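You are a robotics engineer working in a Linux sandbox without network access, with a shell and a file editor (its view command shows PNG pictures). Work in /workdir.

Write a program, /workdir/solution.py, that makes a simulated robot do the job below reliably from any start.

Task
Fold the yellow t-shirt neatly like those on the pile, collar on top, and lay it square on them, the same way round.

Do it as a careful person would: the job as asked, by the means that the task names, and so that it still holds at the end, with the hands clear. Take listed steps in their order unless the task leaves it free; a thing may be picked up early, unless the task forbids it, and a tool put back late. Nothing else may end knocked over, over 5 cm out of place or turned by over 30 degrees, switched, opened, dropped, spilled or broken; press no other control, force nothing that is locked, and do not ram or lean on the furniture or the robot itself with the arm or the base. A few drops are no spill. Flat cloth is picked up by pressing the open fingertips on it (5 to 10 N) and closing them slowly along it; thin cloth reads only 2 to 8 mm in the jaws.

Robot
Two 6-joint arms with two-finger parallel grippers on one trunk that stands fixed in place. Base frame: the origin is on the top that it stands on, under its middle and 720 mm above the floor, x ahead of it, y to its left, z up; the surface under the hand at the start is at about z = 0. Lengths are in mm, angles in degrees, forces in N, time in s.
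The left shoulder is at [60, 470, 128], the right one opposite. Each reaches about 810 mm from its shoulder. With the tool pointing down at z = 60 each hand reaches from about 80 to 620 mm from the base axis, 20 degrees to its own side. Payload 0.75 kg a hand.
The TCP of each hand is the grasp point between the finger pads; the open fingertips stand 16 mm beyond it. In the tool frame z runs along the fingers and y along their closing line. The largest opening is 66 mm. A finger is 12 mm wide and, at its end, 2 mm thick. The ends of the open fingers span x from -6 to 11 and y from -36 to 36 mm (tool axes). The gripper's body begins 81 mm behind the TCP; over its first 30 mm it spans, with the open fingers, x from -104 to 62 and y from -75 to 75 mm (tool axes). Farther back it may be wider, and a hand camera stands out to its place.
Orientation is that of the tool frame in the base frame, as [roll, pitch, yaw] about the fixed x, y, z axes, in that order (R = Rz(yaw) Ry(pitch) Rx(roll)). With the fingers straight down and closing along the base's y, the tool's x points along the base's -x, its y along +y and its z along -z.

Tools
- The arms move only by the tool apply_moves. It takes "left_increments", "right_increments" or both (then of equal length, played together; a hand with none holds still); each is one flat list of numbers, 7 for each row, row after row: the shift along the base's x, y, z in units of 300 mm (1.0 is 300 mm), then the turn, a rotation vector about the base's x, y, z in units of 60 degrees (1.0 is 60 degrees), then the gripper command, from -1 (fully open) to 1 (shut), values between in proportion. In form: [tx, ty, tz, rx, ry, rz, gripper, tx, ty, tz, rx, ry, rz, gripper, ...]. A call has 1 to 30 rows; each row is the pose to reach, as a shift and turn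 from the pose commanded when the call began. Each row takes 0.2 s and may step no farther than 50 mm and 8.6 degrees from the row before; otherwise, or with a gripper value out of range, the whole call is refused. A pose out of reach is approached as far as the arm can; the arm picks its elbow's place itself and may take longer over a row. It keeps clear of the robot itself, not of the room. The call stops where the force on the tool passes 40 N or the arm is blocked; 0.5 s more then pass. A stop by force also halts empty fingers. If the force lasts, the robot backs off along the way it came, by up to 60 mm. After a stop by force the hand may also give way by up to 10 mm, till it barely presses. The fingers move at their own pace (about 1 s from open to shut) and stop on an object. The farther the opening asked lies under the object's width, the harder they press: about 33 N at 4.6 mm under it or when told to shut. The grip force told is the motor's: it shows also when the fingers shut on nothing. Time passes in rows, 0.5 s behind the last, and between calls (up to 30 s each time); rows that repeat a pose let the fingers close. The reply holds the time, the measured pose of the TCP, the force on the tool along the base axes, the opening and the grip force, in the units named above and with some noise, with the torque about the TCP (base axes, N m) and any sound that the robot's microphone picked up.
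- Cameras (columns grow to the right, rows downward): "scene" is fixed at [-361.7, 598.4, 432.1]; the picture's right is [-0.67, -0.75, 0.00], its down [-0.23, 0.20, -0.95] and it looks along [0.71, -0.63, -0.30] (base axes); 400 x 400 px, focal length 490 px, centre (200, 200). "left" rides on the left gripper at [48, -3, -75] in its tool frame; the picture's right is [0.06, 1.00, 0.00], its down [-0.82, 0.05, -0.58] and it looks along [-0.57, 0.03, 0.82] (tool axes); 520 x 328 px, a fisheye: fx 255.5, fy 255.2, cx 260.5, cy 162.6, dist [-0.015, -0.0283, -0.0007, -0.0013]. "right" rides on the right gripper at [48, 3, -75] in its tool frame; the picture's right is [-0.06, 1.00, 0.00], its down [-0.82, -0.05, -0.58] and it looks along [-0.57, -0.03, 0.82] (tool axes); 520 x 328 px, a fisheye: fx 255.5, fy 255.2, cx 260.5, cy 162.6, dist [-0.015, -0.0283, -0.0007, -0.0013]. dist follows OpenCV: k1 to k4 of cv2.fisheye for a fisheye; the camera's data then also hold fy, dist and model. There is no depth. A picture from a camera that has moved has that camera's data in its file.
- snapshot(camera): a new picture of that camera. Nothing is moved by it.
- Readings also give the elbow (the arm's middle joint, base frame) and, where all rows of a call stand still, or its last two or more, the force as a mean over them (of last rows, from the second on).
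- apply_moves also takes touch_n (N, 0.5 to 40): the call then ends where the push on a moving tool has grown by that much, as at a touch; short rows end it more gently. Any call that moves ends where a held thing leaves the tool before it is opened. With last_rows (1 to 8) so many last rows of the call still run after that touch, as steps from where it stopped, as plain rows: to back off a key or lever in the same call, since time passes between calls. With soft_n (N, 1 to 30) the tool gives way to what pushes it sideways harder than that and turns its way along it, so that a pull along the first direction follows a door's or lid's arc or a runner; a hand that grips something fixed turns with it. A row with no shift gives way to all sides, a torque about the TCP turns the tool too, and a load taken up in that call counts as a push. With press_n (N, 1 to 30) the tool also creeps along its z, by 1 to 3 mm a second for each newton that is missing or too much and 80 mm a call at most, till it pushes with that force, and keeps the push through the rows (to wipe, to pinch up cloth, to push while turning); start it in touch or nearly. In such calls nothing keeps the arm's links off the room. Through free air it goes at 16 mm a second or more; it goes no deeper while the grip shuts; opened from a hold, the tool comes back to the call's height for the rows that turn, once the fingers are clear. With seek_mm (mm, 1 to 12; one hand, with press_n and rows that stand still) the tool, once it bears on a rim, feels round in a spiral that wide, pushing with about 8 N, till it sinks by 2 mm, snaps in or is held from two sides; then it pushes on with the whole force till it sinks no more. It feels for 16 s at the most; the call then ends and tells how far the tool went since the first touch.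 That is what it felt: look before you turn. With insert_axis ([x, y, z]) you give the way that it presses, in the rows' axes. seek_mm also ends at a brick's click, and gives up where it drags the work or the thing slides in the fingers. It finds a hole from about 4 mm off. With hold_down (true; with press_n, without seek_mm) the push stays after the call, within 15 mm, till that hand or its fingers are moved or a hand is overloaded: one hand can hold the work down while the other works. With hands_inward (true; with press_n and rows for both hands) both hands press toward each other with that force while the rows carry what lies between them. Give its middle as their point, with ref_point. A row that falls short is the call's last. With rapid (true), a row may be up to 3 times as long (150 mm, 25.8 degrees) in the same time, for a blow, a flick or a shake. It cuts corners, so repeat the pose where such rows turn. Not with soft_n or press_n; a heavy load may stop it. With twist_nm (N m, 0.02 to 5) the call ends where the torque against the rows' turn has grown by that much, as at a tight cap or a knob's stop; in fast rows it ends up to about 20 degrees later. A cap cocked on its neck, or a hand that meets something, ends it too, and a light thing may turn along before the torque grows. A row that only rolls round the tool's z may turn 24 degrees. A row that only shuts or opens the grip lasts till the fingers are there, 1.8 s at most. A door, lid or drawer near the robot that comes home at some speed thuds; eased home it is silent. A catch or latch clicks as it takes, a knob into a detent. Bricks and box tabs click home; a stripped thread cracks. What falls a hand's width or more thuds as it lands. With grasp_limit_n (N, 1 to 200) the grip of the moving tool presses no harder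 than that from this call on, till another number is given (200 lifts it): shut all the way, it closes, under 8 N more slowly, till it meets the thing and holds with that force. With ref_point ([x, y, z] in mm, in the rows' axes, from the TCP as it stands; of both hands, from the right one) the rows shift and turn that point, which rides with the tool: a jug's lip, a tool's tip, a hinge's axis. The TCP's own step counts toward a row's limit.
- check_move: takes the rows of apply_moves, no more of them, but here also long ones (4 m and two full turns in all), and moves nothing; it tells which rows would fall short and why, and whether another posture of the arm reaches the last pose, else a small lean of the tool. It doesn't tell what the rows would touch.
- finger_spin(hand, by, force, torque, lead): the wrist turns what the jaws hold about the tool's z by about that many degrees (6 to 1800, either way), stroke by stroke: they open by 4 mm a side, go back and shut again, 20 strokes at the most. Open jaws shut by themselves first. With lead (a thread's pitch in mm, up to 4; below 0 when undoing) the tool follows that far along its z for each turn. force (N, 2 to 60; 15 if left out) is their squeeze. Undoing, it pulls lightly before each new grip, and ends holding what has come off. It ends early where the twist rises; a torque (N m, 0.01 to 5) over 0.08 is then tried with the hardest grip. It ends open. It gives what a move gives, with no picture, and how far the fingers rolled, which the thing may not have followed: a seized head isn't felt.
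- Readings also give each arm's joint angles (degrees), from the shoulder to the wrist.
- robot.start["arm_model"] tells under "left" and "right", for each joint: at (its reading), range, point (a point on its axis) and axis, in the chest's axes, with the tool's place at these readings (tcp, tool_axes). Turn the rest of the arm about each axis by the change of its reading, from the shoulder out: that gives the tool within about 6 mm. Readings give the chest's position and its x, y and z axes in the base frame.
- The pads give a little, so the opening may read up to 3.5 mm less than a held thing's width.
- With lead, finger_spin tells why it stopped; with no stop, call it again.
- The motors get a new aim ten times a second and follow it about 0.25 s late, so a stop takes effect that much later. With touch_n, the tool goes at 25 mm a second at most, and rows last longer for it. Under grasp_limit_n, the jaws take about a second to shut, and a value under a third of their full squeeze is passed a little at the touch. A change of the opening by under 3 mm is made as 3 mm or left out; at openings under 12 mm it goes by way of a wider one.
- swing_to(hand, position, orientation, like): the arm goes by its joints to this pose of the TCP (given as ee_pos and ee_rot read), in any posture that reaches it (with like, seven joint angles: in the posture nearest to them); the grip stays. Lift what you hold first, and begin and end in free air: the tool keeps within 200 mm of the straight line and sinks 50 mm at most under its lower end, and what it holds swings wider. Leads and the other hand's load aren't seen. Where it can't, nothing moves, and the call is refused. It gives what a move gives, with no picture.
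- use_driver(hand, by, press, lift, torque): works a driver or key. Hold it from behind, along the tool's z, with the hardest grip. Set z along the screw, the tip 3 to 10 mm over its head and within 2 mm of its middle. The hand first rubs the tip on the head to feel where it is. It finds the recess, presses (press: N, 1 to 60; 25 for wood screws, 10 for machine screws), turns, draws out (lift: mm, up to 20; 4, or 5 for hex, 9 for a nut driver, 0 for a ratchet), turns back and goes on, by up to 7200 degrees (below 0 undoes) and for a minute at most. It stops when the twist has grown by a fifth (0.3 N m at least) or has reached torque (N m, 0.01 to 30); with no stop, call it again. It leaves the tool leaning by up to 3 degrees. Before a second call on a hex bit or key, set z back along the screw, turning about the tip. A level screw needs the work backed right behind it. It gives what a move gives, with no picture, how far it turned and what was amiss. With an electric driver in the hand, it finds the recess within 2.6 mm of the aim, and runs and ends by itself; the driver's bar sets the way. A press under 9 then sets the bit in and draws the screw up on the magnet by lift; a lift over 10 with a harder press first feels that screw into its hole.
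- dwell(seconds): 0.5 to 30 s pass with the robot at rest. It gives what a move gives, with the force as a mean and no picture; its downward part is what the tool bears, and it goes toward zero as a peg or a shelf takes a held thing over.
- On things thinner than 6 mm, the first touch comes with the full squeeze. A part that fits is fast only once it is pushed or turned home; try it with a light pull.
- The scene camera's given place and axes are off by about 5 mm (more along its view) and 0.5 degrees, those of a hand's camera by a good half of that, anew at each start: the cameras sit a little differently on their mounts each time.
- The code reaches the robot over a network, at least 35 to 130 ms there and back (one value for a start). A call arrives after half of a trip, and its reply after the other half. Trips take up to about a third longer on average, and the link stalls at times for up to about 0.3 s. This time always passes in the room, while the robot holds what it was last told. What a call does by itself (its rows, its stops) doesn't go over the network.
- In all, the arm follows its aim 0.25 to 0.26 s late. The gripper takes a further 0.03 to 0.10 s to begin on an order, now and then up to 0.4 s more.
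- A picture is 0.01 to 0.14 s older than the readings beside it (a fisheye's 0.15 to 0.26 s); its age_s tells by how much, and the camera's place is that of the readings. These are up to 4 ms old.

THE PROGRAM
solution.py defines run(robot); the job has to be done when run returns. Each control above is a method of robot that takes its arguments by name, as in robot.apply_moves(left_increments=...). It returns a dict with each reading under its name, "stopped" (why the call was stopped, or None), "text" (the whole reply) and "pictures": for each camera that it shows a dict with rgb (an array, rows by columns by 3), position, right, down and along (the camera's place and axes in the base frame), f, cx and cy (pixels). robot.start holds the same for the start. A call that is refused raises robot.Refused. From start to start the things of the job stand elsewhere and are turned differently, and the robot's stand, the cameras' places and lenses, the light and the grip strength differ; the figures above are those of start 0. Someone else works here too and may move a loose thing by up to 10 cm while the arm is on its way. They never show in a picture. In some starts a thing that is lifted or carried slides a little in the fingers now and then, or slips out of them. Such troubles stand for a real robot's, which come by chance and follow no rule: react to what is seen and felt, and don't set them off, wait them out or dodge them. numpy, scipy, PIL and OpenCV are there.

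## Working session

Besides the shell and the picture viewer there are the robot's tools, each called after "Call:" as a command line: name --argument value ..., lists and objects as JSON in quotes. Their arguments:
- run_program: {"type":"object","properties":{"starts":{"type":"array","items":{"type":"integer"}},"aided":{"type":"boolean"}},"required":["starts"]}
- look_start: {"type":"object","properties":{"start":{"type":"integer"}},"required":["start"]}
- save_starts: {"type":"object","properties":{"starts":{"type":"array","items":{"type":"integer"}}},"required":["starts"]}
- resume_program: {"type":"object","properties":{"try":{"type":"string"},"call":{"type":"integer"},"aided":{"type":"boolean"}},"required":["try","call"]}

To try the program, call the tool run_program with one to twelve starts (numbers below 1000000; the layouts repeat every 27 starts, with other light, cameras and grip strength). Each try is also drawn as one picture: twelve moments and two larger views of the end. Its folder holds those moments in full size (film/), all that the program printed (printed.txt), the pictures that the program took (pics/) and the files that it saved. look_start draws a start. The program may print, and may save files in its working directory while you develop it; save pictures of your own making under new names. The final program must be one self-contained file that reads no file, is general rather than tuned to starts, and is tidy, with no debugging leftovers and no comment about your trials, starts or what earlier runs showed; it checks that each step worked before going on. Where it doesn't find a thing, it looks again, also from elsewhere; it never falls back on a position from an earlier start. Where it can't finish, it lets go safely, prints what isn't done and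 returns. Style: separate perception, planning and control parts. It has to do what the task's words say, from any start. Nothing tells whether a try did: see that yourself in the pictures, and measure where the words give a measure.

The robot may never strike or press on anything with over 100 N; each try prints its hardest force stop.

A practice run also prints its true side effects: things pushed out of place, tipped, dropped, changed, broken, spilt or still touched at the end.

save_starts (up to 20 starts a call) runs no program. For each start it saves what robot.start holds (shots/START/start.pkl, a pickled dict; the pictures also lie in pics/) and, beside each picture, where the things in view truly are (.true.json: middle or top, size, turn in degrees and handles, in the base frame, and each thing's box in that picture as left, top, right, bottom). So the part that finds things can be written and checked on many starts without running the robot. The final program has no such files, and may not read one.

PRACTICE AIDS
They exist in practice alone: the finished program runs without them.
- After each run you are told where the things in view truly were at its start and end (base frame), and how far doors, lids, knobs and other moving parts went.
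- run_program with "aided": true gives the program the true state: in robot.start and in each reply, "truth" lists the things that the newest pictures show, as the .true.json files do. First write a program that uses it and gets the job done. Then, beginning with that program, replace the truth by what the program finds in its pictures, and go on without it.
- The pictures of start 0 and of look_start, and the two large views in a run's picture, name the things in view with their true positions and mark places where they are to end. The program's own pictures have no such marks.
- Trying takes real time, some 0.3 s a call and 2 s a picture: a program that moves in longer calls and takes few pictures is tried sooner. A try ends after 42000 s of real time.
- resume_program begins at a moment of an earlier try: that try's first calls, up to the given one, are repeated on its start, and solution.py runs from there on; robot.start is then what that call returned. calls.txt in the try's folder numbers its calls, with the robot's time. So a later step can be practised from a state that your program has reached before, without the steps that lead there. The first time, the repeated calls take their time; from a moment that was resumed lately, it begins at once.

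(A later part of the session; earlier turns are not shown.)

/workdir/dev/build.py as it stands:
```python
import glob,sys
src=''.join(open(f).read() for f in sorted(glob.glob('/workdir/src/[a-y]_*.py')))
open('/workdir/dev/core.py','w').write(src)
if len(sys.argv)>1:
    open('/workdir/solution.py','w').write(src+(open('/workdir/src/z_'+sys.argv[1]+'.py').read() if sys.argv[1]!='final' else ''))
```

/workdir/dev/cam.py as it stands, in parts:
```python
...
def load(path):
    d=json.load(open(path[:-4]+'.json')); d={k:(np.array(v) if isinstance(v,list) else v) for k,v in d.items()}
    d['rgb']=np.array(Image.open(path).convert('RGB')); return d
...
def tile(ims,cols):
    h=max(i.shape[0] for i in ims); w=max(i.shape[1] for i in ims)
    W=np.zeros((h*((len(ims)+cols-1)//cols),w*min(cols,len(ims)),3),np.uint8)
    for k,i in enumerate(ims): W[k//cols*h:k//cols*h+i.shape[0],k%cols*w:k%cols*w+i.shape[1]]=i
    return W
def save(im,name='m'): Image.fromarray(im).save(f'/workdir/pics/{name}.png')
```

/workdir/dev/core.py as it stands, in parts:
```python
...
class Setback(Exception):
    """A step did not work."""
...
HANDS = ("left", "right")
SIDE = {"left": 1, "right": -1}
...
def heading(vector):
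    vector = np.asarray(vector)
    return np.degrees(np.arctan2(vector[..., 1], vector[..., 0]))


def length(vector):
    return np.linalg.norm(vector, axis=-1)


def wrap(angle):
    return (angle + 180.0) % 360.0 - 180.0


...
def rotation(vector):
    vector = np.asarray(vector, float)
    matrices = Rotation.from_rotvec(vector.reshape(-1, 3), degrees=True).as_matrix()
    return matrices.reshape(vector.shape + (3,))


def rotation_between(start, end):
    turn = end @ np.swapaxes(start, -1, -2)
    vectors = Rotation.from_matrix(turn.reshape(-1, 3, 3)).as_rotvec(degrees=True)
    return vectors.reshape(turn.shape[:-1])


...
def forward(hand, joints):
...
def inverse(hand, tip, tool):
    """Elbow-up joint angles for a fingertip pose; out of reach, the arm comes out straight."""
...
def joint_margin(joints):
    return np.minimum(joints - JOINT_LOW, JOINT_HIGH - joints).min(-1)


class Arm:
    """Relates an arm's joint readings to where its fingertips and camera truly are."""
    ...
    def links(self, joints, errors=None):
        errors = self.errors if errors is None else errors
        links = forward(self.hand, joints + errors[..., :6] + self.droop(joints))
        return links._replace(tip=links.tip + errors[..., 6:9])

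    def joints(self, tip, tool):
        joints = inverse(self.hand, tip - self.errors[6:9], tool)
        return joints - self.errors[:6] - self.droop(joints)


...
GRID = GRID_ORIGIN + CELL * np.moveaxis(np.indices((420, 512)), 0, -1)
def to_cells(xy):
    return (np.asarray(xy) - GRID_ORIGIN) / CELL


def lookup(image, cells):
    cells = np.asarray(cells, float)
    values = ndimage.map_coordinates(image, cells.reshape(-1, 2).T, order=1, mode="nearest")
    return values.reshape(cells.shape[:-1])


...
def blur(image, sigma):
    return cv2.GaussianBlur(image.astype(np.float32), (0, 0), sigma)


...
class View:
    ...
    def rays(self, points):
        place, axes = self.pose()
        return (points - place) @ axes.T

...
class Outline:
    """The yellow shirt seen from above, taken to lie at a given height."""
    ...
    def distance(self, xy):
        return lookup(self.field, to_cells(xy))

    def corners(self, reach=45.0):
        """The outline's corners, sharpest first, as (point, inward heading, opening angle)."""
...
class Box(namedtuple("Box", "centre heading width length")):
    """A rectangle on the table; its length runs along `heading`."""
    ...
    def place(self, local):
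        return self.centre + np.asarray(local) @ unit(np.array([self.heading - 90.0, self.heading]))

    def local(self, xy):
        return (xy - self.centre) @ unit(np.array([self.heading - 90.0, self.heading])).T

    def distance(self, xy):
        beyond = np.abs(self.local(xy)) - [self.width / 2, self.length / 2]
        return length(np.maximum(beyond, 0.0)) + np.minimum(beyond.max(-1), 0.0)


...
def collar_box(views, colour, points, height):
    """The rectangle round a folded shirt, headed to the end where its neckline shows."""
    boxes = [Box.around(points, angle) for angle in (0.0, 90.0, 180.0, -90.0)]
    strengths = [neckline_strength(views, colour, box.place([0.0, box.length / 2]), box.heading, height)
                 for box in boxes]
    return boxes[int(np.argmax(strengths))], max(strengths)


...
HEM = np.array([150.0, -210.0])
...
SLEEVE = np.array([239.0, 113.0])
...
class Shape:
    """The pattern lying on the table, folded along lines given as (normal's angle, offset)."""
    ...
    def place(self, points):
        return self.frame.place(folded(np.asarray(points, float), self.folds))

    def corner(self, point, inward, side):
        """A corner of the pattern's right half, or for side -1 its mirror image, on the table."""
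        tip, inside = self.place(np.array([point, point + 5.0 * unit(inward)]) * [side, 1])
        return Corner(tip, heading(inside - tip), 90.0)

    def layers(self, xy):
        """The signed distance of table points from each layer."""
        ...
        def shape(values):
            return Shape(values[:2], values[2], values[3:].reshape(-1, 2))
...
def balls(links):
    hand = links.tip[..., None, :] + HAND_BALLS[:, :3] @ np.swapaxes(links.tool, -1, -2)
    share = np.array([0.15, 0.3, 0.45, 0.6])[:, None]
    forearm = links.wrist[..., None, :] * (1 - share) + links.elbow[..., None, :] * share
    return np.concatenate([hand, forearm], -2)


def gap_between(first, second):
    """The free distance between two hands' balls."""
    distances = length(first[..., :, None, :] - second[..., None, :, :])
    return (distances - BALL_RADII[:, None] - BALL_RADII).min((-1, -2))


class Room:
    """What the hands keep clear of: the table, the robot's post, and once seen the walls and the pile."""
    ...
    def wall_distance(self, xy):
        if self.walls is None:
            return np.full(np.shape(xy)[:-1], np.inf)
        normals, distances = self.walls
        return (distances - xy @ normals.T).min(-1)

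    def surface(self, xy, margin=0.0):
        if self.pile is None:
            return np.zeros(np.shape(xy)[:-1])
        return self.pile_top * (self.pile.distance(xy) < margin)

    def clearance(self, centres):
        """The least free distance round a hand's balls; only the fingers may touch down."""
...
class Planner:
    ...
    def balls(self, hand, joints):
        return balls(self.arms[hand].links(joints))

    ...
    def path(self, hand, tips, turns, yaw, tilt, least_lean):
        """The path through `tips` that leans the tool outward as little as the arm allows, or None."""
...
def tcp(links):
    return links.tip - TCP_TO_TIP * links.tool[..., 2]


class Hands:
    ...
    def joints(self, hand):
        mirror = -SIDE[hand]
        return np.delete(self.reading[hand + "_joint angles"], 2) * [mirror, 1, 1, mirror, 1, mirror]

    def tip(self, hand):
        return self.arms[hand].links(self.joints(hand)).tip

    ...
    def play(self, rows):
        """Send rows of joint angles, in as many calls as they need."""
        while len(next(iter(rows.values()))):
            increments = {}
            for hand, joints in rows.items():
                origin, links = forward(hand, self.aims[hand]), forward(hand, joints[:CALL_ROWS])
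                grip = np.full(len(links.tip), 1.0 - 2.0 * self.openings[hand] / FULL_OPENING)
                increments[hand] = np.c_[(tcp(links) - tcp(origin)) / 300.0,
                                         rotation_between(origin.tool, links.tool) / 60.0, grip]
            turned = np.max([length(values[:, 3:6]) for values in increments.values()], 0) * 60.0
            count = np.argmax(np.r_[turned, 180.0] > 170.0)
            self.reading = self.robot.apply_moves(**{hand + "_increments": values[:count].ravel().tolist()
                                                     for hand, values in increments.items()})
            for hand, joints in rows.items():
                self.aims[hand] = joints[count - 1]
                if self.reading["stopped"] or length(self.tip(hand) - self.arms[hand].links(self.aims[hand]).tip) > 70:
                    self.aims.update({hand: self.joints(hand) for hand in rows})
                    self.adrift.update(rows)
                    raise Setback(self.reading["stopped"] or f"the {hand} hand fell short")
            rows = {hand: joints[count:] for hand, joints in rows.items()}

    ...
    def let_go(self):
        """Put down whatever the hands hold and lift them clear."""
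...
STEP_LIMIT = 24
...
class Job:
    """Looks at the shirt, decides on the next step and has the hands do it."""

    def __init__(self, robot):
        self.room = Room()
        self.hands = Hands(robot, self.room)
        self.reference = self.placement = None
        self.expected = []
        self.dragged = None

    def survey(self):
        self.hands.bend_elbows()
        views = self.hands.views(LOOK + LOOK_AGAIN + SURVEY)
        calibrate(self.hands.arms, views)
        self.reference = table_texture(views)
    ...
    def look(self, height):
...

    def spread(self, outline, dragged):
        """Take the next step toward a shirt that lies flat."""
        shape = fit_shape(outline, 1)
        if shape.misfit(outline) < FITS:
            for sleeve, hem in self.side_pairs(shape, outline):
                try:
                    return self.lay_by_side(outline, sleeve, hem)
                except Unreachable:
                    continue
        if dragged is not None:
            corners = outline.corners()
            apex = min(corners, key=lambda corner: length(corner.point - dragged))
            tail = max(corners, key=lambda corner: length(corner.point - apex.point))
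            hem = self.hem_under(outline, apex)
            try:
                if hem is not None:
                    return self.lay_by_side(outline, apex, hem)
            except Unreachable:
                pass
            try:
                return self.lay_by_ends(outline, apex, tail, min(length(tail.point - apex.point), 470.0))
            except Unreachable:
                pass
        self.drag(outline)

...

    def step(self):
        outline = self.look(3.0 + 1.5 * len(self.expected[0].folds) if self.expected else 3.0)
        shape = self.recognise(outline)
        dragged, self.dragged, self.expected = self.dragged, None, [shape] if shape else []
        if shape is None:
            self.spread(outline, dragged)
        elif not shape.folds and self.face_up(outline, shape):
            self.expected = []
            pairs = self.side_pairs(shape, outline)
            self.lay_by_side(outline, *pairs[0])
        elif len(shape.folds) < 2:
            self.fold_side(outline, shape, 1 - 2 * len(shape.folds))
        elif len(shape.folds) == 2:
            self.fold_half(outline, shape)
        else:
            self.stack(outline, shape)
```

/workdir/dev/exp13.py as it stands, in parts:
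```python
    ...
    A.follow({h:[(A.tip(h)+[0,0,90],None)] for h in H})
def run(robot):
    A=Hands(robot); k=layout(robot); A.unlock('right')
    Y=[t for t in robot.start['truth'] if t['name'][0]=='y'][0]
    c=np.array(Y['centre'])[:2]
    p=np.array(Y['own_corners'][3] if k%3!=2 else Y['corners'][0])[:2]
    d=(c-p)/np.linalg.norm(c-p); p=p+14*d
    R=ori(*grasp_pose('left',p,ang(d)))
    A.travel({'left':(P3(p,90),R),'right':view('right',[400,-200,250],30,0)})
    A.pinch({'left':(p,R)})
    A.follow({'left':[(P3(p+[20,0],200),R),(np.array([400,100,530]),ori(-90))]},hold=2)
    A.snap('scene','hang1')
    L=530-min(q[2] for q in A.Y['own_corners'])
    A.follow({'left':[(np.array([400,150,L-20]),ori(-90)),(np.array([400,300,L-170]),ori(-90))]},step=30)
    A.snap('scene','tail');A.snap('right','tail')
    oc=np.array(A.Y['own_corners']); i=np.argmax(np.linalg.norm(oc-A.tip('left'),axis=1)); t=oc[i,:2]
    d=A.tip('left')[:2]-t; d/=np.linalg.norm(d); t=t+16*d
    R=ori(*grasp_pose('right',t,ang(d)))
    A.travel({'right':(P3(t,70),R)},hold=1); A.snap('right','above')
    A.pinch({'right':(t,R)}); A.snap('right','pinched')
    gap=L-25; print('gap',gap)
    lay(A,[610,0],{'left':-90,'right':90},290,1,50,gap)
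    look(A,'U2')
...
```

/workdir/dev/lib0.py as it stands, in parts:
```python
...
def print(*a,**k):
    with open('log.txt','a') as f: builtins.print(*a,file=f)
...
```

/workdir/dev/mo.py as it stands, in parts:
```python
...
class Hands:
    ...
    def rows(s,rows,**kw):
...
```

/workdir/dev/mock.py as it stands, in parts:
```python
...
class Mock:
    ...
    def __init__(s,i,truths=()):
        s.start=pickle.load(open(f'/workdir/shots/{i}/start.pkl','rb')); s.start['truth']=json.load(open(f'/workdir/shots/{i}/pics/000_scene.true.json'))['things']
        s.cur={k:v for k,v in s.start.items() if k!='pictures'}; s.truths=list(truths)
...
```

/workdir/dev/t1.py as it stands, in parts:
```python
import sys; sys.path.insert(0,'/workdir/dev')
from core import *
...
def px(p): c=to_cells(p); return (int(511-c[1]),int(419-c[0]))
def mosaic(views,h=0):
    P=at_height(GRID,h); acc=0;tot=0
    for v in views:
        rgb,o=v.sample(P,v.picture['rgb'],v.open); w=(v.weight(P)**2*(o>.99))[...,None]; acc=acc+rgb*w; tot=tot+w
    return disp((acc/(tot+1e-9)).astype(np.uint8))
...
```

```bash
cd /workdir; python3 - <<'E'
import pickle,glob
n=0
for f in sorted(glob.glob('runs/016_*/mv.pkl')):
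    for m in pickle.load(open(f,'rb')):
        r=m['read']
        ks=[k for k in r if 'reach' in k]
        if (ks or r['stopped']) and n<5:
            n+=1; print(f,m['tag'],r['stopped'],[(k,r[k]) for k in ks]); print('   ',r['text'][-420:].replace('\n',' | '))
print(list(r.keys()))
E
grep -h -i reach runs/*/printed.txt runs/*/log.txt | cut -c1-330 | sort | uniq | head -6; cat dev/mo.py | head -150
```

```text
runs/016_start14/mv.pkl hover stopped in row 11 (right hand): the force on the tool passed its limit at 45 N (the readings are from after the stop); the commanded pose is now the measured one []
    low a turn about the tool's z of: [110.0, -230.0] | right joints allow a turn about the tool's z of: [190.0, -150.0] | chest position: [-0.0, -0.0, 128.3] | chest axes: [[1.0, 0.0001, 0.0], [-0.0001, 1.0, 0.0], [0.0, 0.0, 1.0]] | stops so far: 1, the hardest at 45 N | stopped in row 11 (right hand): the force on the tool passed its limit at 45 N (the readings are from after the stop); the commanded pose is now the measured one
runs/016_start14/mv.pkl z20 stopped in row 4 (right hand): the force on the tool passed its limit at 46 N (the readings are from after the stop); the commanded pose is now the measured one []
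    llow a turn about the tool's z of: [110.0, -230.0] | right joints allow a turn about the tool's z of: [180.0, -160.0] | chest position: [-0.0, -0.0, 128.3] | chest axes: [[1.0, 0.0001, 0.0], [-0.0001, 1.0, 0.0], [0.0, 0.0, 1.0]] | stops so far: 2, the hardest at 46 N | stopped in row 4 (right hand): the force on the tool passed its limit at 46 N (the readings are from after the stop); the commanded pose is now the measured one
runs/016_start14/mv.pkl z8 stopped in row 6 (right hand): the force on the tool passed its limit at 44 N (the readings are from after the stop); the commanded pose is now the measured one []
    allow a turn about the tool's z of: [120.0, -230.0] | right joints allow a turn about the tool's z of: [160.0, -190.0] | chest position: [0.1, -0.0, 128.3] | chest axes: [[1.0, 0.0001, 0.0], [-0.0001, 1.0, 0.0], [0.0, 0.0, 1.0]] | stops so far: 3, the hardest at 46 N | stopped in row 6 (right hand): the force on the tool passed its limit at 44 N (the readings are from after the stop); the commanded pose is now the measured one
runs/016_start14/mv.pkl z2 stopped in row 7 (right hand): the force on the tool passed its limit at 40 N (the readings are from after the stop); the commanded pose is now the measured one []
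    oints allow a turn about the tool's z of: [120.0, -220.0] | right joints allow a turn about the tool's z of: [140.0, -200.0] | chest position: [-0.0, -0.0, 128.3] | chest axes: [[1.0, 0.0, 0.0], [0.0, 1.0, 0.0], [0.0, 0.0, 1.0]] | stops so far: 4, the hardest at 46 N | stopped in row 7 (right hand): the force on the tool passed its limit at 40 N (the readings are from after the stop); the commanded pose is now the measured one
runs/016_start14/mv.pkl z-4 stopped in row 7 (right hand): the force on the tool passed its limit at 47 N (the readings are from after the stop); the commanded pose is now the measured one []
    joints allow a turn about the tool's z of: [120.0, -220.0] | right joints allow a turn about the tool's z of: [140.0, -210.0] | chest position: [0.1, -0.0, 128.3] | chest axes: [[1.0, 0.0, 0.0], [0.0, 1.0, 0.0], [0.0, 0.0, 1.0]] | stops so far: 5, the hardest at 47 N | stopped in row 7 (right hand): the force on the tool passed its limit at 47 N (the readings are from after the stop); the commanded pose is now the measured one
['stopped', 'text', 'time_s', 'left_ee_pos', 'left_ee_rot', 'left_wrist_force', 'left_wrist_torque', 'left_grip_width', 'left_grasp_force', 'left_joint angles', 'left_elbow', 'right_ee_pos', 'right_ee_rot', 'right_wrist_force', 'right_wrist_torque', 'right_grip_width', 'right_grasp_force', 'right_joint angles', 'right_elbow', "left joints allow a turn about the tool's z of", "right joints allow a turn about the tool's z of", 'chest position', 'chest axes']
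    if q1 is None or m<0: raise ValueError(f'unreachable {h} {p} {q1} {m}')
ValueError: unreachable left [350, 100, 600] None -4.674906113576299
[11] t=6.0 real 1.6  l p[256.6 234.8 331.4] err[-143.4  -65.2  -68.6] F[-0.9  0.4 -1.5] w66.0 r p[ 357.2 -101.   353.2] err[-42.8 199.  -46.8] F[1.5 2.8 4.8] w66.0 right hand out of reach, approached as far as the arm can:row 1 (row 1: joint 3, 5 at its end (1 is at the shoulder); short by 14.0 mm and 8.0 degrees)
[14] t=27.5 real 47  l p[396.2 301.4 302.6] e[ 86.2  67.4 -33.4] F[ 0.6 -0.5  2.2] w3.9 r p[445.7 142.9  13.6] e[ 135.7  376.9 -322.4] F[-3.4 -3.6  1.6] w6.4 right hand out of reach, approached as far as the arm can:row 1 (row 1: joint 2 at its end (1 is at the shoulder); short by 12.0 mm and 0.0 degrees)
[17] t=40.3 real 224  l p[588.3 203.7  18.8] e[-16.4 -25.4  -6.6] F[ 4.4 -0.9 -0.1] w30.0 r p[ 608.9 -232.4   34.3] e[ 3.7 -5.4  5.1] F[ 1.7  0.  -0.2] w30.2 left hand out of reach, approached as far as the arm can:row 1 (row 1: the arm is stretched; short by 0.0 mm and 3.0 degrees)
[1] t=2.0 real 4.0  r p[251.  -71.  221.2] err[ 3.2  8.2 -5.6] F[4.7 8.3 2.4] w66.0 right hand out of reach, approached as far as the arm can:row 7 (row 7: joint 5 at its end (1 is at the shoulder); short by 7.0 mm and 2.0 degrees)
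import numpy as np, time, pickle, os, builtins
from scipy.spatial.transform import Rotation as Rot, Slerp
from lib0 import Rz,Ry,Rx,R_of,azim,SH,H,L1,A1,fk,print
SG={'left':1,'right':-1}
UP=np.array([0,0,1.])
def ang(v): return float(np.degrees(np.arctan2(v[1],v[0])))
def dirv(a): return np.array([np.cos(np.radians(a)),np.sin(np.radians(a))])
def wrap(a,p=360): return (a+p/2)%p-p/2
def P3(xy,z): return np.array([xy[0],xy[1],z],float)
def ori(yaw,tilt=0): return Rz(yaw)@Ry(180-tilt)
def turn(A,B): return float(np.degrees(np.arccos(np.clip((np.trace(A@B.T)-1)/2,-1,1))))
def ik(h,p,R):
    w=np.asarray(p)-199.7*R[:,2]-SH[h]
    az=np.degrees(np.arctan2(w[1],w[0])); r=np.hypot(w[0],w[1]); d=np.linalg.norm(w)
    c=(d*d-L1*L1-300**2)/(2*L1*300)
    if abs(c)>1: return None,-20-(d-606)
    e=np.degrees(np.arccos(c)); q4=e+A1
    q2=np.degrees(np.arctan2(r,w[2]))-np.degrees(np.arctan2(300*np.sin(np.radians(e)),L1+300*c))-A1
    M=(Rz(az)@Ry(q2+q4)).T@R
    a=np.degrees(np.arctan2(M[1,2],M[0,2])); b=np.degrees(np.arccos(np.clip(M[2,2],-1,1))); cc=np.degrees(np.arctan2(M[2,1],-M[2,0]))
    s=-SG[h]
    return np.array([s*az,q2,0,q4,s*a,b,s*cc]),min(68-q2,q2+100,170-q4,e-18,123-b,b-12,172-abs(cc),160-abs(a))
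def lean(h,p,R,t):
    az=azim(h,p); return Rz(az)@Ry(-t)@Rz(-az)@R
def need_lean(h,p,R):
    for t in np.arange(0,111,2.5):
        if ik(h,p,lean(h,p,R,t))[1]>=0: return t
    raise ValueError(f'unreachable {h} {p}')
def grasp_pose(h,xy,axis,z=0,maxdev=45,prefer=None):
    """axis: azimuth of the ridge (across the closing direction). returns yaw,tilt"""
    best=None; az=azim(h,xy)
    for dev in sorted(np.arange(-maxdev,maxdev+1,7.5),key=abs):
        for yaw in (axis+dev,axis+dev+180):
            for tilt in np.arange(0,43,3):
                R=ori(yaw,tilt)
                if min(ik(h,P3(xy,zz)-16*R[:,2],R)[1] for zz in (z-3,z+45))>=0:
                    c=abs(dev)+.6*tilt+.05*abs(wrap(yaw-(az if prefer is None else prefer)))
                    if best is None or c<best[0]: best=(c,az+wrap(yaw-az),tilt)
                    break
    if best is None: raise ValueError(f'no grasp {h} {xy}')
    return best[1:]
def G(w): return 1-w/33
class Hands:
    def __init__(s, robot):
        s.r=robot; s.last=robot.start; s.n=0; s.log=[]
        s.p={h:s.pos(h) for h in H}; s.R={h:s.rot(h) for h in H}
        s.g={h:G(s.last[h+'_grip_width']) if s.last[h+'_grip_width']>12 else 1. for h in H}
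        s.g={h:float(np.clip(s.g[h],-1,1)) for h in H}
        s.truth=robot.start.get('truth'); s.t={h:0. for h in H}
    def pos(s,h): return np.array(s.last[h+'_ee_pos'],float)
    def rot(s,h): return R_of(s.last[h+'_ee_rot'])
    def tip(s,h): return s.pos(h)+16*s.rot(h)[:,2]
    def rows(s,rows,**kw):
        N=max(len(L) for L in rows.values())
        rows={h:L+[L[-1]]*(N-len(L)) for h,L in rows.items()}
        for i in range(0,N,30):
            a={h+'_increments':[float(v) for p,R,g in L[i:i+30] for v in [*((p-s.p[h])/300),*(Rot.from_matrix(R@s.R[h].T).as_rotvec(degrees=True)/60),g]] for h,L in rows.items()}
            t=time.time(); r=s.last=s.r.apply_moves(**a,**kw); s.n+=1
            short=[f'{k}:{v}' for k,v in r.items() if 'reach' in k or 'sound' in k]
            for h,L in rows.items(): s.p[h],s.R[h],s.g[h]=L[i:i+30][-1]
            print(f"[{s.n}] t={r['time_s']} real {time.time()-t:.0f}",r['stopped'] or '',*[f"{h[0]} p{s.pos(h)} e{s.pos(h)-s.p[h]} F{np.array(r[h+'_wrist_force'])} w{r[h+'_grip_width']}" for h in rows],*short)
            bad=r['stopped'] or any('reach' in k for k in short)
            for h in rows:
                if bad: s.p[h],s.R[h]=s.pos(h),s.rot(h)
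                elif 'press_n' in kw: s.p[h]=s.p[h]+UP*(s.pos(h)-s.p[h]-2*UP)[2]
                elif i+30>=N: s.p[h]=s.p[h]+.3*(s.pos(h)-s.p[h])
            if bad: break
        return r
    def plan(s,ways,step=40,deg=7.5):
        """ways: hand -> list of (tip, R) ; leaned outward where needed"""
        K=len(next(iter(ways.values()))); D={}
        for h,W in ways.items():
            p0=s.p[h]+16*s.R[h][:,2]; W=[(p0,lean(h,p0,s.R[h],-s.t[h]))]+list(W); ps=[];Rs=[]
            for k in range(1,len(W)):
                if W[k][1] is None: W[k]=(W[k][0],W[k-1][1])
            for (p0,R0),(p1,R1) in zip(W,W[1:]):
                rv=Rot.from_matrix(R1@R0.T).as_rotvec()
                for u in np.arange(1,13)/12: ps.append(p0+(p1-p0)*u); Rs.append(Rot.from_rotvec(rv*u).as_matrix()@R0)
            t=np.array([need_lean(h,p-16*R[:,2],R) for p,R in zip(ps,Rs)])
            d=np.r_[0,np.cumsum(np.linalg.norm(np.diff(ps,axis=0),axis=1))]
            t=np.maximum((t[None]-.15*np.abs(d[:,None]-d[None])).max(1),s.t[h]-.15*d); s.t[h]=t[-1]
            Rs=[lean(h,p,R,k) for p,R,k in zip(ps,Rs,t)]
            D[h]=([s.p[h]]+[p-16*R[:,2] for p,R in zip(ps,Rs)],[s.R[h]]+Rs)
        steps=np.broadcast_to(step,K).repeat(12)
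        c=np.max([np.maximum(np.linalg.norm(np.diff(P,axis=0),axis=1)/steps,[turn(a,b)/deg for a,b in zip(Rs,Rs[1:])]) for P,Rs in D.values()],0)
        c=np.r_[0,np.cumsum(c+1e-6)]; n=int(np.ceil(c[-1])); u=np.minimum(np.arange(1,n+1)/n*c[-1],c[-1])
        out={}
        for h,(P,Rs) in D.items():
            P=np.array(P); RR=Slerp(c,Rot.from_matrix(Rs))(u).as_matrix()
            out[h]=[(np.array([np.interp(x,c,P[:,k]) for k in range(3)]),R,s.g[h]) for x,R in zip(u,RR)]
        return out
    def follow(s,ways,step=40,hold=0,**kw):
        rows=s.plan(ways,step)
        return s.rows({h:L+[L[-1]]*hold for h,L in rows.items()},**kw)
    def travel(s,goal,grip=-1,hold=0):
        Q={}
        for h,(p,R) in goal.items():
            s.t[h]=need_lean(h,p-16*R[:,2],R); R=lean(h,p,R,s.t[h]); q1,m=ik(h,p-16*R[:,2],R)
            if m<-4: raise ValueError(f'unreachable {h} {p} {q1} {m}')
            q0=ik(h,s.p[h],s.R[h])[0]
            if q0 is None: q0=np.array(s.last[h+'_joint angles'])
            Q[h]=(q0,q1)
        for n in range(1,200):
            rows={h:[(*fk(h,a+(b-a)*k/n),grip) for k in range(0,n+1)] for h,(a,b) in Q.items()}
            if all(np.linalg.norm(u[0]-v[0])<45 and turn(u[1],v[1])<8 for L in rows.values() for u,v in zip(L,L[1:])): break
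        return s.rows({h:L[1:]+[L[-1]]*hold for h,L in rows.items()})
    def unlock(s,h):
        q=np.array(s.last[h+'_joint angles'])
        if q[3]>20: return
        a=q.copy(); a[5]=126; a[3]=max(a[3],A1); b=a+[0,-15,0,30,0,0,0]
        s.rows({h:[(*fk(h,x),s.g[h]) for x in [q+(a-q)*k/2 for k in (1,2)]+[a+(b-a)*k/5 for k in range(1,6)]]})
    def grip(s,hs,w,n=1,**kw): return s.rows({h:[(s.p[h],s.R[h],G(w))]*n for h in hs},**kw)
    def snap(s,c,tag=''):
        r=s.r.snapshot(camera=c); s.n+=1
        s.log.append(dict(n=s.n,cam=c,tag=tag,pic=r['pictures'][c],truth=r.get('truth'),read={k:v for k,v in s.last.items() if k not in('pictures','text')}))
        pickle.dump(s.log,open('log.pkl','wb'))
        y=[t for t in r.get('truth',[]) if t['name'][0]=='y']
        if y: s.Y=y[0]; print(f'[{s.n}]',tag,c,{k:(np.array(y[0][k]).astype(int).tolist() if k!='lies_open' else y[0][k]) for k in('own_corners','neck','lies_open','top_z')})
        return r['pictures'][c]
    def pinch(s,T,force=5,z=0):
        """T: hand -> (xy, R); hands are above"""
        s.follow({h:[(P3(xy,z+35),R),(P3(xy,z+7),R)] for h,(xy,R) in T.items()},step=[40,20])
        s.rows({h:[(s.p[h],s.R[h],s.g[h])]*3+[(s.p[h],s.R[h],1)] for h in T},press_n=force)
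def view(h,p,tilt=45,spin=160):
    az=azim(h,p); return (np.array(p,float),Rz(az)@Ry(-tilt)@Rz(SG[h]*spin)@Ry(180))
def layout(robot):
    import json,glob
    c=[t for t in robot.start['truth'] if t['name'][0]=='y'][0]['centre']
    for i in range(27):
        for t in json.load(open(f'/workdir/shots/{i}/pics/000_scene.true.json'))['things']:
            if t['name'][0]=='y' and np.abs(np.array(t['centre'])-c).max()<2: return i
```

```bash
cd /workdir; python3 - <<'E'
import re
p='src/e_control.py'; s=open(p).read()
old=s[s.index("            for hand, joints in rows.items():\n                self.aims[hand] = joints[count - 1]"):s.index("            rows = {hand: joints[count:]")]
new='''            if self.reading["stopped"] or "out of reach" in self.reading["text"]:
                self.aims.update({hand: self.joints(hand) for hand in rows})
                self.adrift.update(rows)
                raise Setback(self.reading["stopped"] or "a hand fell short of its path")
            self.aims.update({hand: joints[count - 1] for hand, joints in rows.items()})
'''
s=s.replace(old,new); open(p,'w').write(s)

p='src/f_job.py'; s=open(p).read()
s=s.replace('''    """Looks at the shirt, decides on the next step and has the hands do it."""
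''','''    """Looks at the shirt, decides on the next step and has the hands do it."""

    DRAG_TURN = 0.0
    FOLD_END = 1
    TWO_HANDS = True
''')
s=s.replace('''        self.dragged = None

    def survey''','''        self.dragged = None
        self.stacked = False

    def survey''')
s=s.replace('''    def spread(self''','''    def hem_under(self, outline, apex):
        """The corner of a trailed shirt that lies as far from its held sleeve as the hem corner under it."""
        def misfit(corner):
            return abs(length(corner.point - apex.point) - length(SLEEVE - HEM) + 10.0)

        best = min(outline.corners(), key=misfit)
        return best if misfit(best) < 35.0 else None

    def spread(self''')
s=s.replace('''    def step(self):
''','''    def check_stack(self):
        outline = self.look(self.room.pile_top + 5.0)
        pile = self.room.pile
        box, seam = collar_box(outline.views, "yellow", outline.points, self.room.pile_top + 15.0)
        print("on the pile:", pile.local(box.centre), wrap(box.heading - pile.heading), box.width, box.length, seam)
        return True

    def step(self):
        """Take one step; True once the job is done."""
        if self.placement is None:
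            return self.survey()
        if self.stacked:
            return self.check_stack()
''')
s+='''

def run(robot):
    job = Job(robot)
    for _ in range(STEP_LIMIT):
        try:
            if job.step():
                print("The yellow t-shirt lies folded on the pile.")
                return
        except (Setback, robot.Refused) as trouble:
            print("Setback:", trouble)
            job.recover()
    print("Not done: the yellow t-shirt does not lie neatly folded on the pile.")
'''
s=s.replace('''    def check_stack(self):''','''    def recover(self):
        for _ in range(3):
            try:
                return self.hands.let_go()
            except (Setback, self.hands.robot.Refused) as trouble:
                print("Setback:", trouble)

    def check_stack(self):''')
open(p,'w').write(s)
E
cat > dev/sim.py <<'E'
"""rendering stand-in for dry runs: perfect kinematics, paper-like shirt set by the harness"""
import sys,pickle,json,time,copy; sys.path.insert(0,'/workdir/dev')
from core import *
import core
from cam import rays,tile,save
np.set_printoptions(precision=1,suppress=True,linewidth=200)
def full(h,q):
    s=-SIDE[h]; q=q*[s,1,1,s,1,s]; return list(np.insert(q,2,0.))
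class Sim:
    class Refused(Exception): pass
    def __init__(s,i):
        s.start=pickle.load(open(f'/workdir/shots/{i}/start.pkl','rb'))
        arms,V,s.pile,s.top,s.walls=pickle.load(open(f'/tmp/cal_{i}.pkl','rb'))
        s.mount={v.arm.hand:v for v in V[:2]}
        s.poly=[Outline(V,3.).points]; s.z=3.; s.neck=None
        rng=np.random.default_rng(i); s.tex=blur(rng.normal(size=(700,900)),2.); s.tex/=s.tex.std()
        s.q={h:np.delete(s.start[h+'_joint angles'],2)*[-SIDE[h],1,1,-SIDE[h],1,-SIDE[h]] for h in HANDS}
        s.cmd={h:(tcp(forward(h,s.q[h])),forward(h,s.q[h]).tool) for h in HANDS}; s.w={h:66. for h in HANDS}; s.t=0; s.arm={h:Arm(h) for h in HANDS}
        s.room=Room(); s.room.walls=s.walls; s.room.pile,s.room.pile_top=s.pile,s.top
        s.trace=[]; s.awake=0
        uv=np.moveaxis(np.mgrid[0:328,0:520],0,-1)[...,::-1]
        s.rays={h:rays({**v.picture,'right':[1,0,0],'down':[0,1,0],'along':[0,0,1]},uv) for h,v in s.mount.items()}
        s.fing={h:np.all([~v.open for v in V if v.arm.hand==h],0) for h in HANDS}
    def reply(s):
        r={'stopped':None,'text':'','time_s':round(s.t,1),'pictures':{}}
        for h in HANDS: r[h+'_joint angles']=full(h,s.q[h]); r[h+'_grip_width']=s.w[h]; r[h+'_wrist_force']=[0,0,0]; r[h+'_ee_pos']=list(tcp(forward(h,s.q[h])))
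        return r
    def apply_moves(s,**a):
        M={h:np.array(a[h+'_increments']).reshape(-1,7) for h in HANDS if h+'_increments' in a}
        n=len(next(iter(M.values()))); assert 1<=n<=30 and all(len(m)==n for m in M.values()); o=dict(s.cmd)
        worst=99; mg=99
        for k in range(n):
            for h,m in M.items():
                p=o[h][0]+m[k,:3]*300; R=rotation(m[k,3:6]*60)@o[h][1]
                assert length(p-s.cmd[h][0])<50 and length(rotation_between(s.cmd[h][1],R))<8.6,(length(p-s.cmd[h][0]),length(rotation_between(s.cmd[h][1],R)))
                assert -1<=m[k,6]<=1
                s.cmd[h]=(p,R); tip=p+16*R[:,2]; tip[2]=max(tip[2],s.room.surface(tip[:2])-1)
                s.q[h]=inverse(h,tip,R); w=33*(1-m[k,6]); s.w[h]=max(w,4.)
                if s.t>3: mg=min(mg,joint_margin(s.q[h]))
            B=[balls(forward(h,s.q[h])) for h in HANDS]
            worst=min(worst,gap_between(*B),*(s.room.clearance(b)+10 for b in B))
            s.trace.append((s.t,{h:forward(h,s.q[h]) for h in HANDS},dict(s.w)))
        dt=.2*n+.6; s.t+=dt
        if min(s.w.values())<60: s.awake+=dt
        if worst<0 or mg<-3: print(f'   !! t={s.t:.1f} clearance {worst:.0f} margin {mg:.0f}')
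        return s.reply()
    def swing_to(s,**a): s.t+=1; return s.reply()
    def snapshot(s,camera):
        if camera=='scene': return {'pictures':{}}
        v=s.mount[camera]; rd=forward(camera,s.q[camera]); tr=s.arm[camera].links(s.q[camera])
        pic={**v.picture,'position':rd.tip+rd.tool@v.mount_place}
        pic['right'],pic['down'],pic['along']=v.mount_axes@rd.tool.T
        P=tr.tip+tr.tool@v.mount_place; D=s.rays[camera]@(v.mount_axes@tr.tool.T); D[...,2]=np.minimum(D[...,2],-1e-3)
        at=lambda z:(P+D*((z-P[2])/D[...,2])[...,None])[...,:2]
        G=at(0); im=np.array([110,150,120.])*(1+.03*lookup(s.tex,(G+[400,900])/2))[...,None]
        im[(s.room.wall_distance(G[::4,::4])<0).repeat(4,0).repeat(4,1)]=200
        def neck(B,G,top):
            L=B.local(G); return (np.abs(L[...,0])<50)&(np.abs(L[...,1]-top+62-42*np.abs(L[...,0]/58)**2.6)<2.5)
        G=at(s.top-10); im[s.pile.distance(G)<0]=[200,90,80]; G=at(s.top); im[neck(s.pile,G,s.pile.length/2)]=[150,65,60]
        m=np.zeros((420,512),np.uint8)
        for p in s.poly:
            cv2.fillPoly(m,[(to_cells(p)[:,::-1]*16).astype(np.int32)],1,shift=4) if p.dtype!=bool else np.copyto(m,1,where=p)
        G=at(s.z); im[lookup(m.astype(float),to_cells(G))>.5]=[215,165,50]
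        if s.neck is not None: im[neck(s.neck,at(s.z+10),s.neck.length/2)]=[160,120,35]
        im[s.fing[camera]]=45
        pic['rgb']=np.clip(im+np.random.normal(0,1.5,im.shape),0,255).astype(np.uint8); s.t+=.1
        return {'pictures':{camera:pic}}
    def set_shape(s,shape): s.poly=[shape.layers(GRID).min(0)<0]; s.z=3+1.5*len(shape.folds)
E
cat > dev/dry.py <<'E'
from sim import *
from t1 import mosaic,px
import traceback
def dry(i,variant=(0,1,True),noise=(8,8,2),pics=None):
    R=Sim(i); rng=np.random.default_rng(i)
    Job.DRAG_TURN,Job.FOLD_END,Job.TWO_HANDS=variant
    job=Job(R); last={}
    for name in ('drag','lay_by_side','lay_by_ends','fold_side','fold_half','stack'):
        def wrapit(name,f):
            def g(*a,**k):
                last['name']=name; return f(*a,**k)
            setattr(job,name,g)
        wrapit(name,getattr(job,name))
    carry=job.hands.carry
    def c(plan,outline):
        last['plan']=plan; last['outline']=outline; carry(plan,outline)
    job.hands.carry=c
    for k in range(9):
        t=time.time(); t0,a0=R.t,R.awake; last.clear()
        try: done=job.step()
        except Setback as e: print(i,'setback',last.get('name'),e); break
        n=last.get('name')
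        if 'plan' in last:
            d=''
            for h,p in last['plan'].paths.items():
                q=job.hands.arms[h].joints(*p); ln=np.degrees(np.arccos(np.clip(-p.tools[:,2,2],-1,1)))
                d+=f' {h[0]} lean {ln[0]:.0f}/{ln.max():.0f}/{ln[last["plan"].rests[-2]]:.0f} spin {q[0,5]:.0f}>{q[-1,5]:.0f}'
            print(i,n,f'cpu {time.time()-t:.1f} sim {R.t-t0:.1f} awake {R.awake-a0:.1f}',d)
            if pics is not None:
                im=mosaic(last['outline'].views,3)
                for h,p in last['plan'].paths.items():
                    col=(255,0,0) if h=='left' else (0,0,255)
                    cv2.polylines(im,[np.array([px(x[:2]) for x in p.tips])],False,col)
                    for r in last['plan'].rests[:-1]:
                        a=p.tips[r,:2]; y=p.tools[r][:2,1]; x=p.tools[r][:2,0]; cv2.line(im,px(a-23*y),px(a+23*y),(255,255,255),2); cv2.line(im,px(a),px(a+25*x),(0,0,0))
                pics.append(im[30:,60:-60])
        if n=='drag':
            a=job.dragged; tw=heading(a-[260,-10])
            R.poly=[Box(a,tw,0,0).place(np.array([[0,14],[25,-20],[60,-200],[150,-290],[30,-440],[-50,-430],[-70,-250],[-25,-20]]))]
        elif n=='lay_by_side':
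            p=job.placement; R.set_shape(Shape(p.frame.centre+rng.normal(size=2)*noise[:2],p.frame.heading+rng.normal()*noise[2]))
        elif n in('fold_side','fold_half'): R.set_shape(job.expected[0])
        elif n=='stack':
            b=R.pile; R.poly=[b.place(np.array([[1,1],[1,-1],[-1,-1],[-1,1]])*[b.width/2,b.length/2])]; R.z=R.top+5; R.neck=b
        if done: break
    print(i,'total sim',round(R.t),'awake',round(R.awake))
    return R,job
if __name__=='__main__':
    pics=[]
    dry(int(sys.argv[1]),eval(sys.argv[2]),pics=pics); save(tile(pics,3),'a')
E
python3 dev/build.py; cd dev; timeout 560 python3 dry.py 0 "(0,1,True)"
```

```text
0 drag cpu 1.8 sim 30.9 awake 12.2  l lean 0/65/0 spin -28>117
0 lay_by_side cpu 2.0 sim 30.0 awake 12.0  l lean 0/25/0 spin -61>-64 r lean 35/35/30 spin 67>17
0 fold_side cpu 1.7 sim 21.0 awake 6.4  l lean 0/0/0 spin -66>-98 r lean 42/42/21 spin 61>41
0 fold_side cpu 1.7 sim 22.2 awake 6.4  l lean 0/0/0 spin -94>-55 r lean 0/0/0 spin -26>-30
0 fold_half cpu 1.7 sim 27.0 awake 7.2  l lean 0/40/35 spin 74>59 r lean 42/42/30 spin -61>-69
0 stack cpu 2.2 sim 29.6 awake 9.8  l lean 42/45/30 spin -53>-150 r lean 21/34/30 spin -47>-115
on the pile: [0.8 0.8] 0.11043930053710938 180.6161825914596 217.8356575794042 0.12439421396053008
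0 total sim 210 awake 54
```

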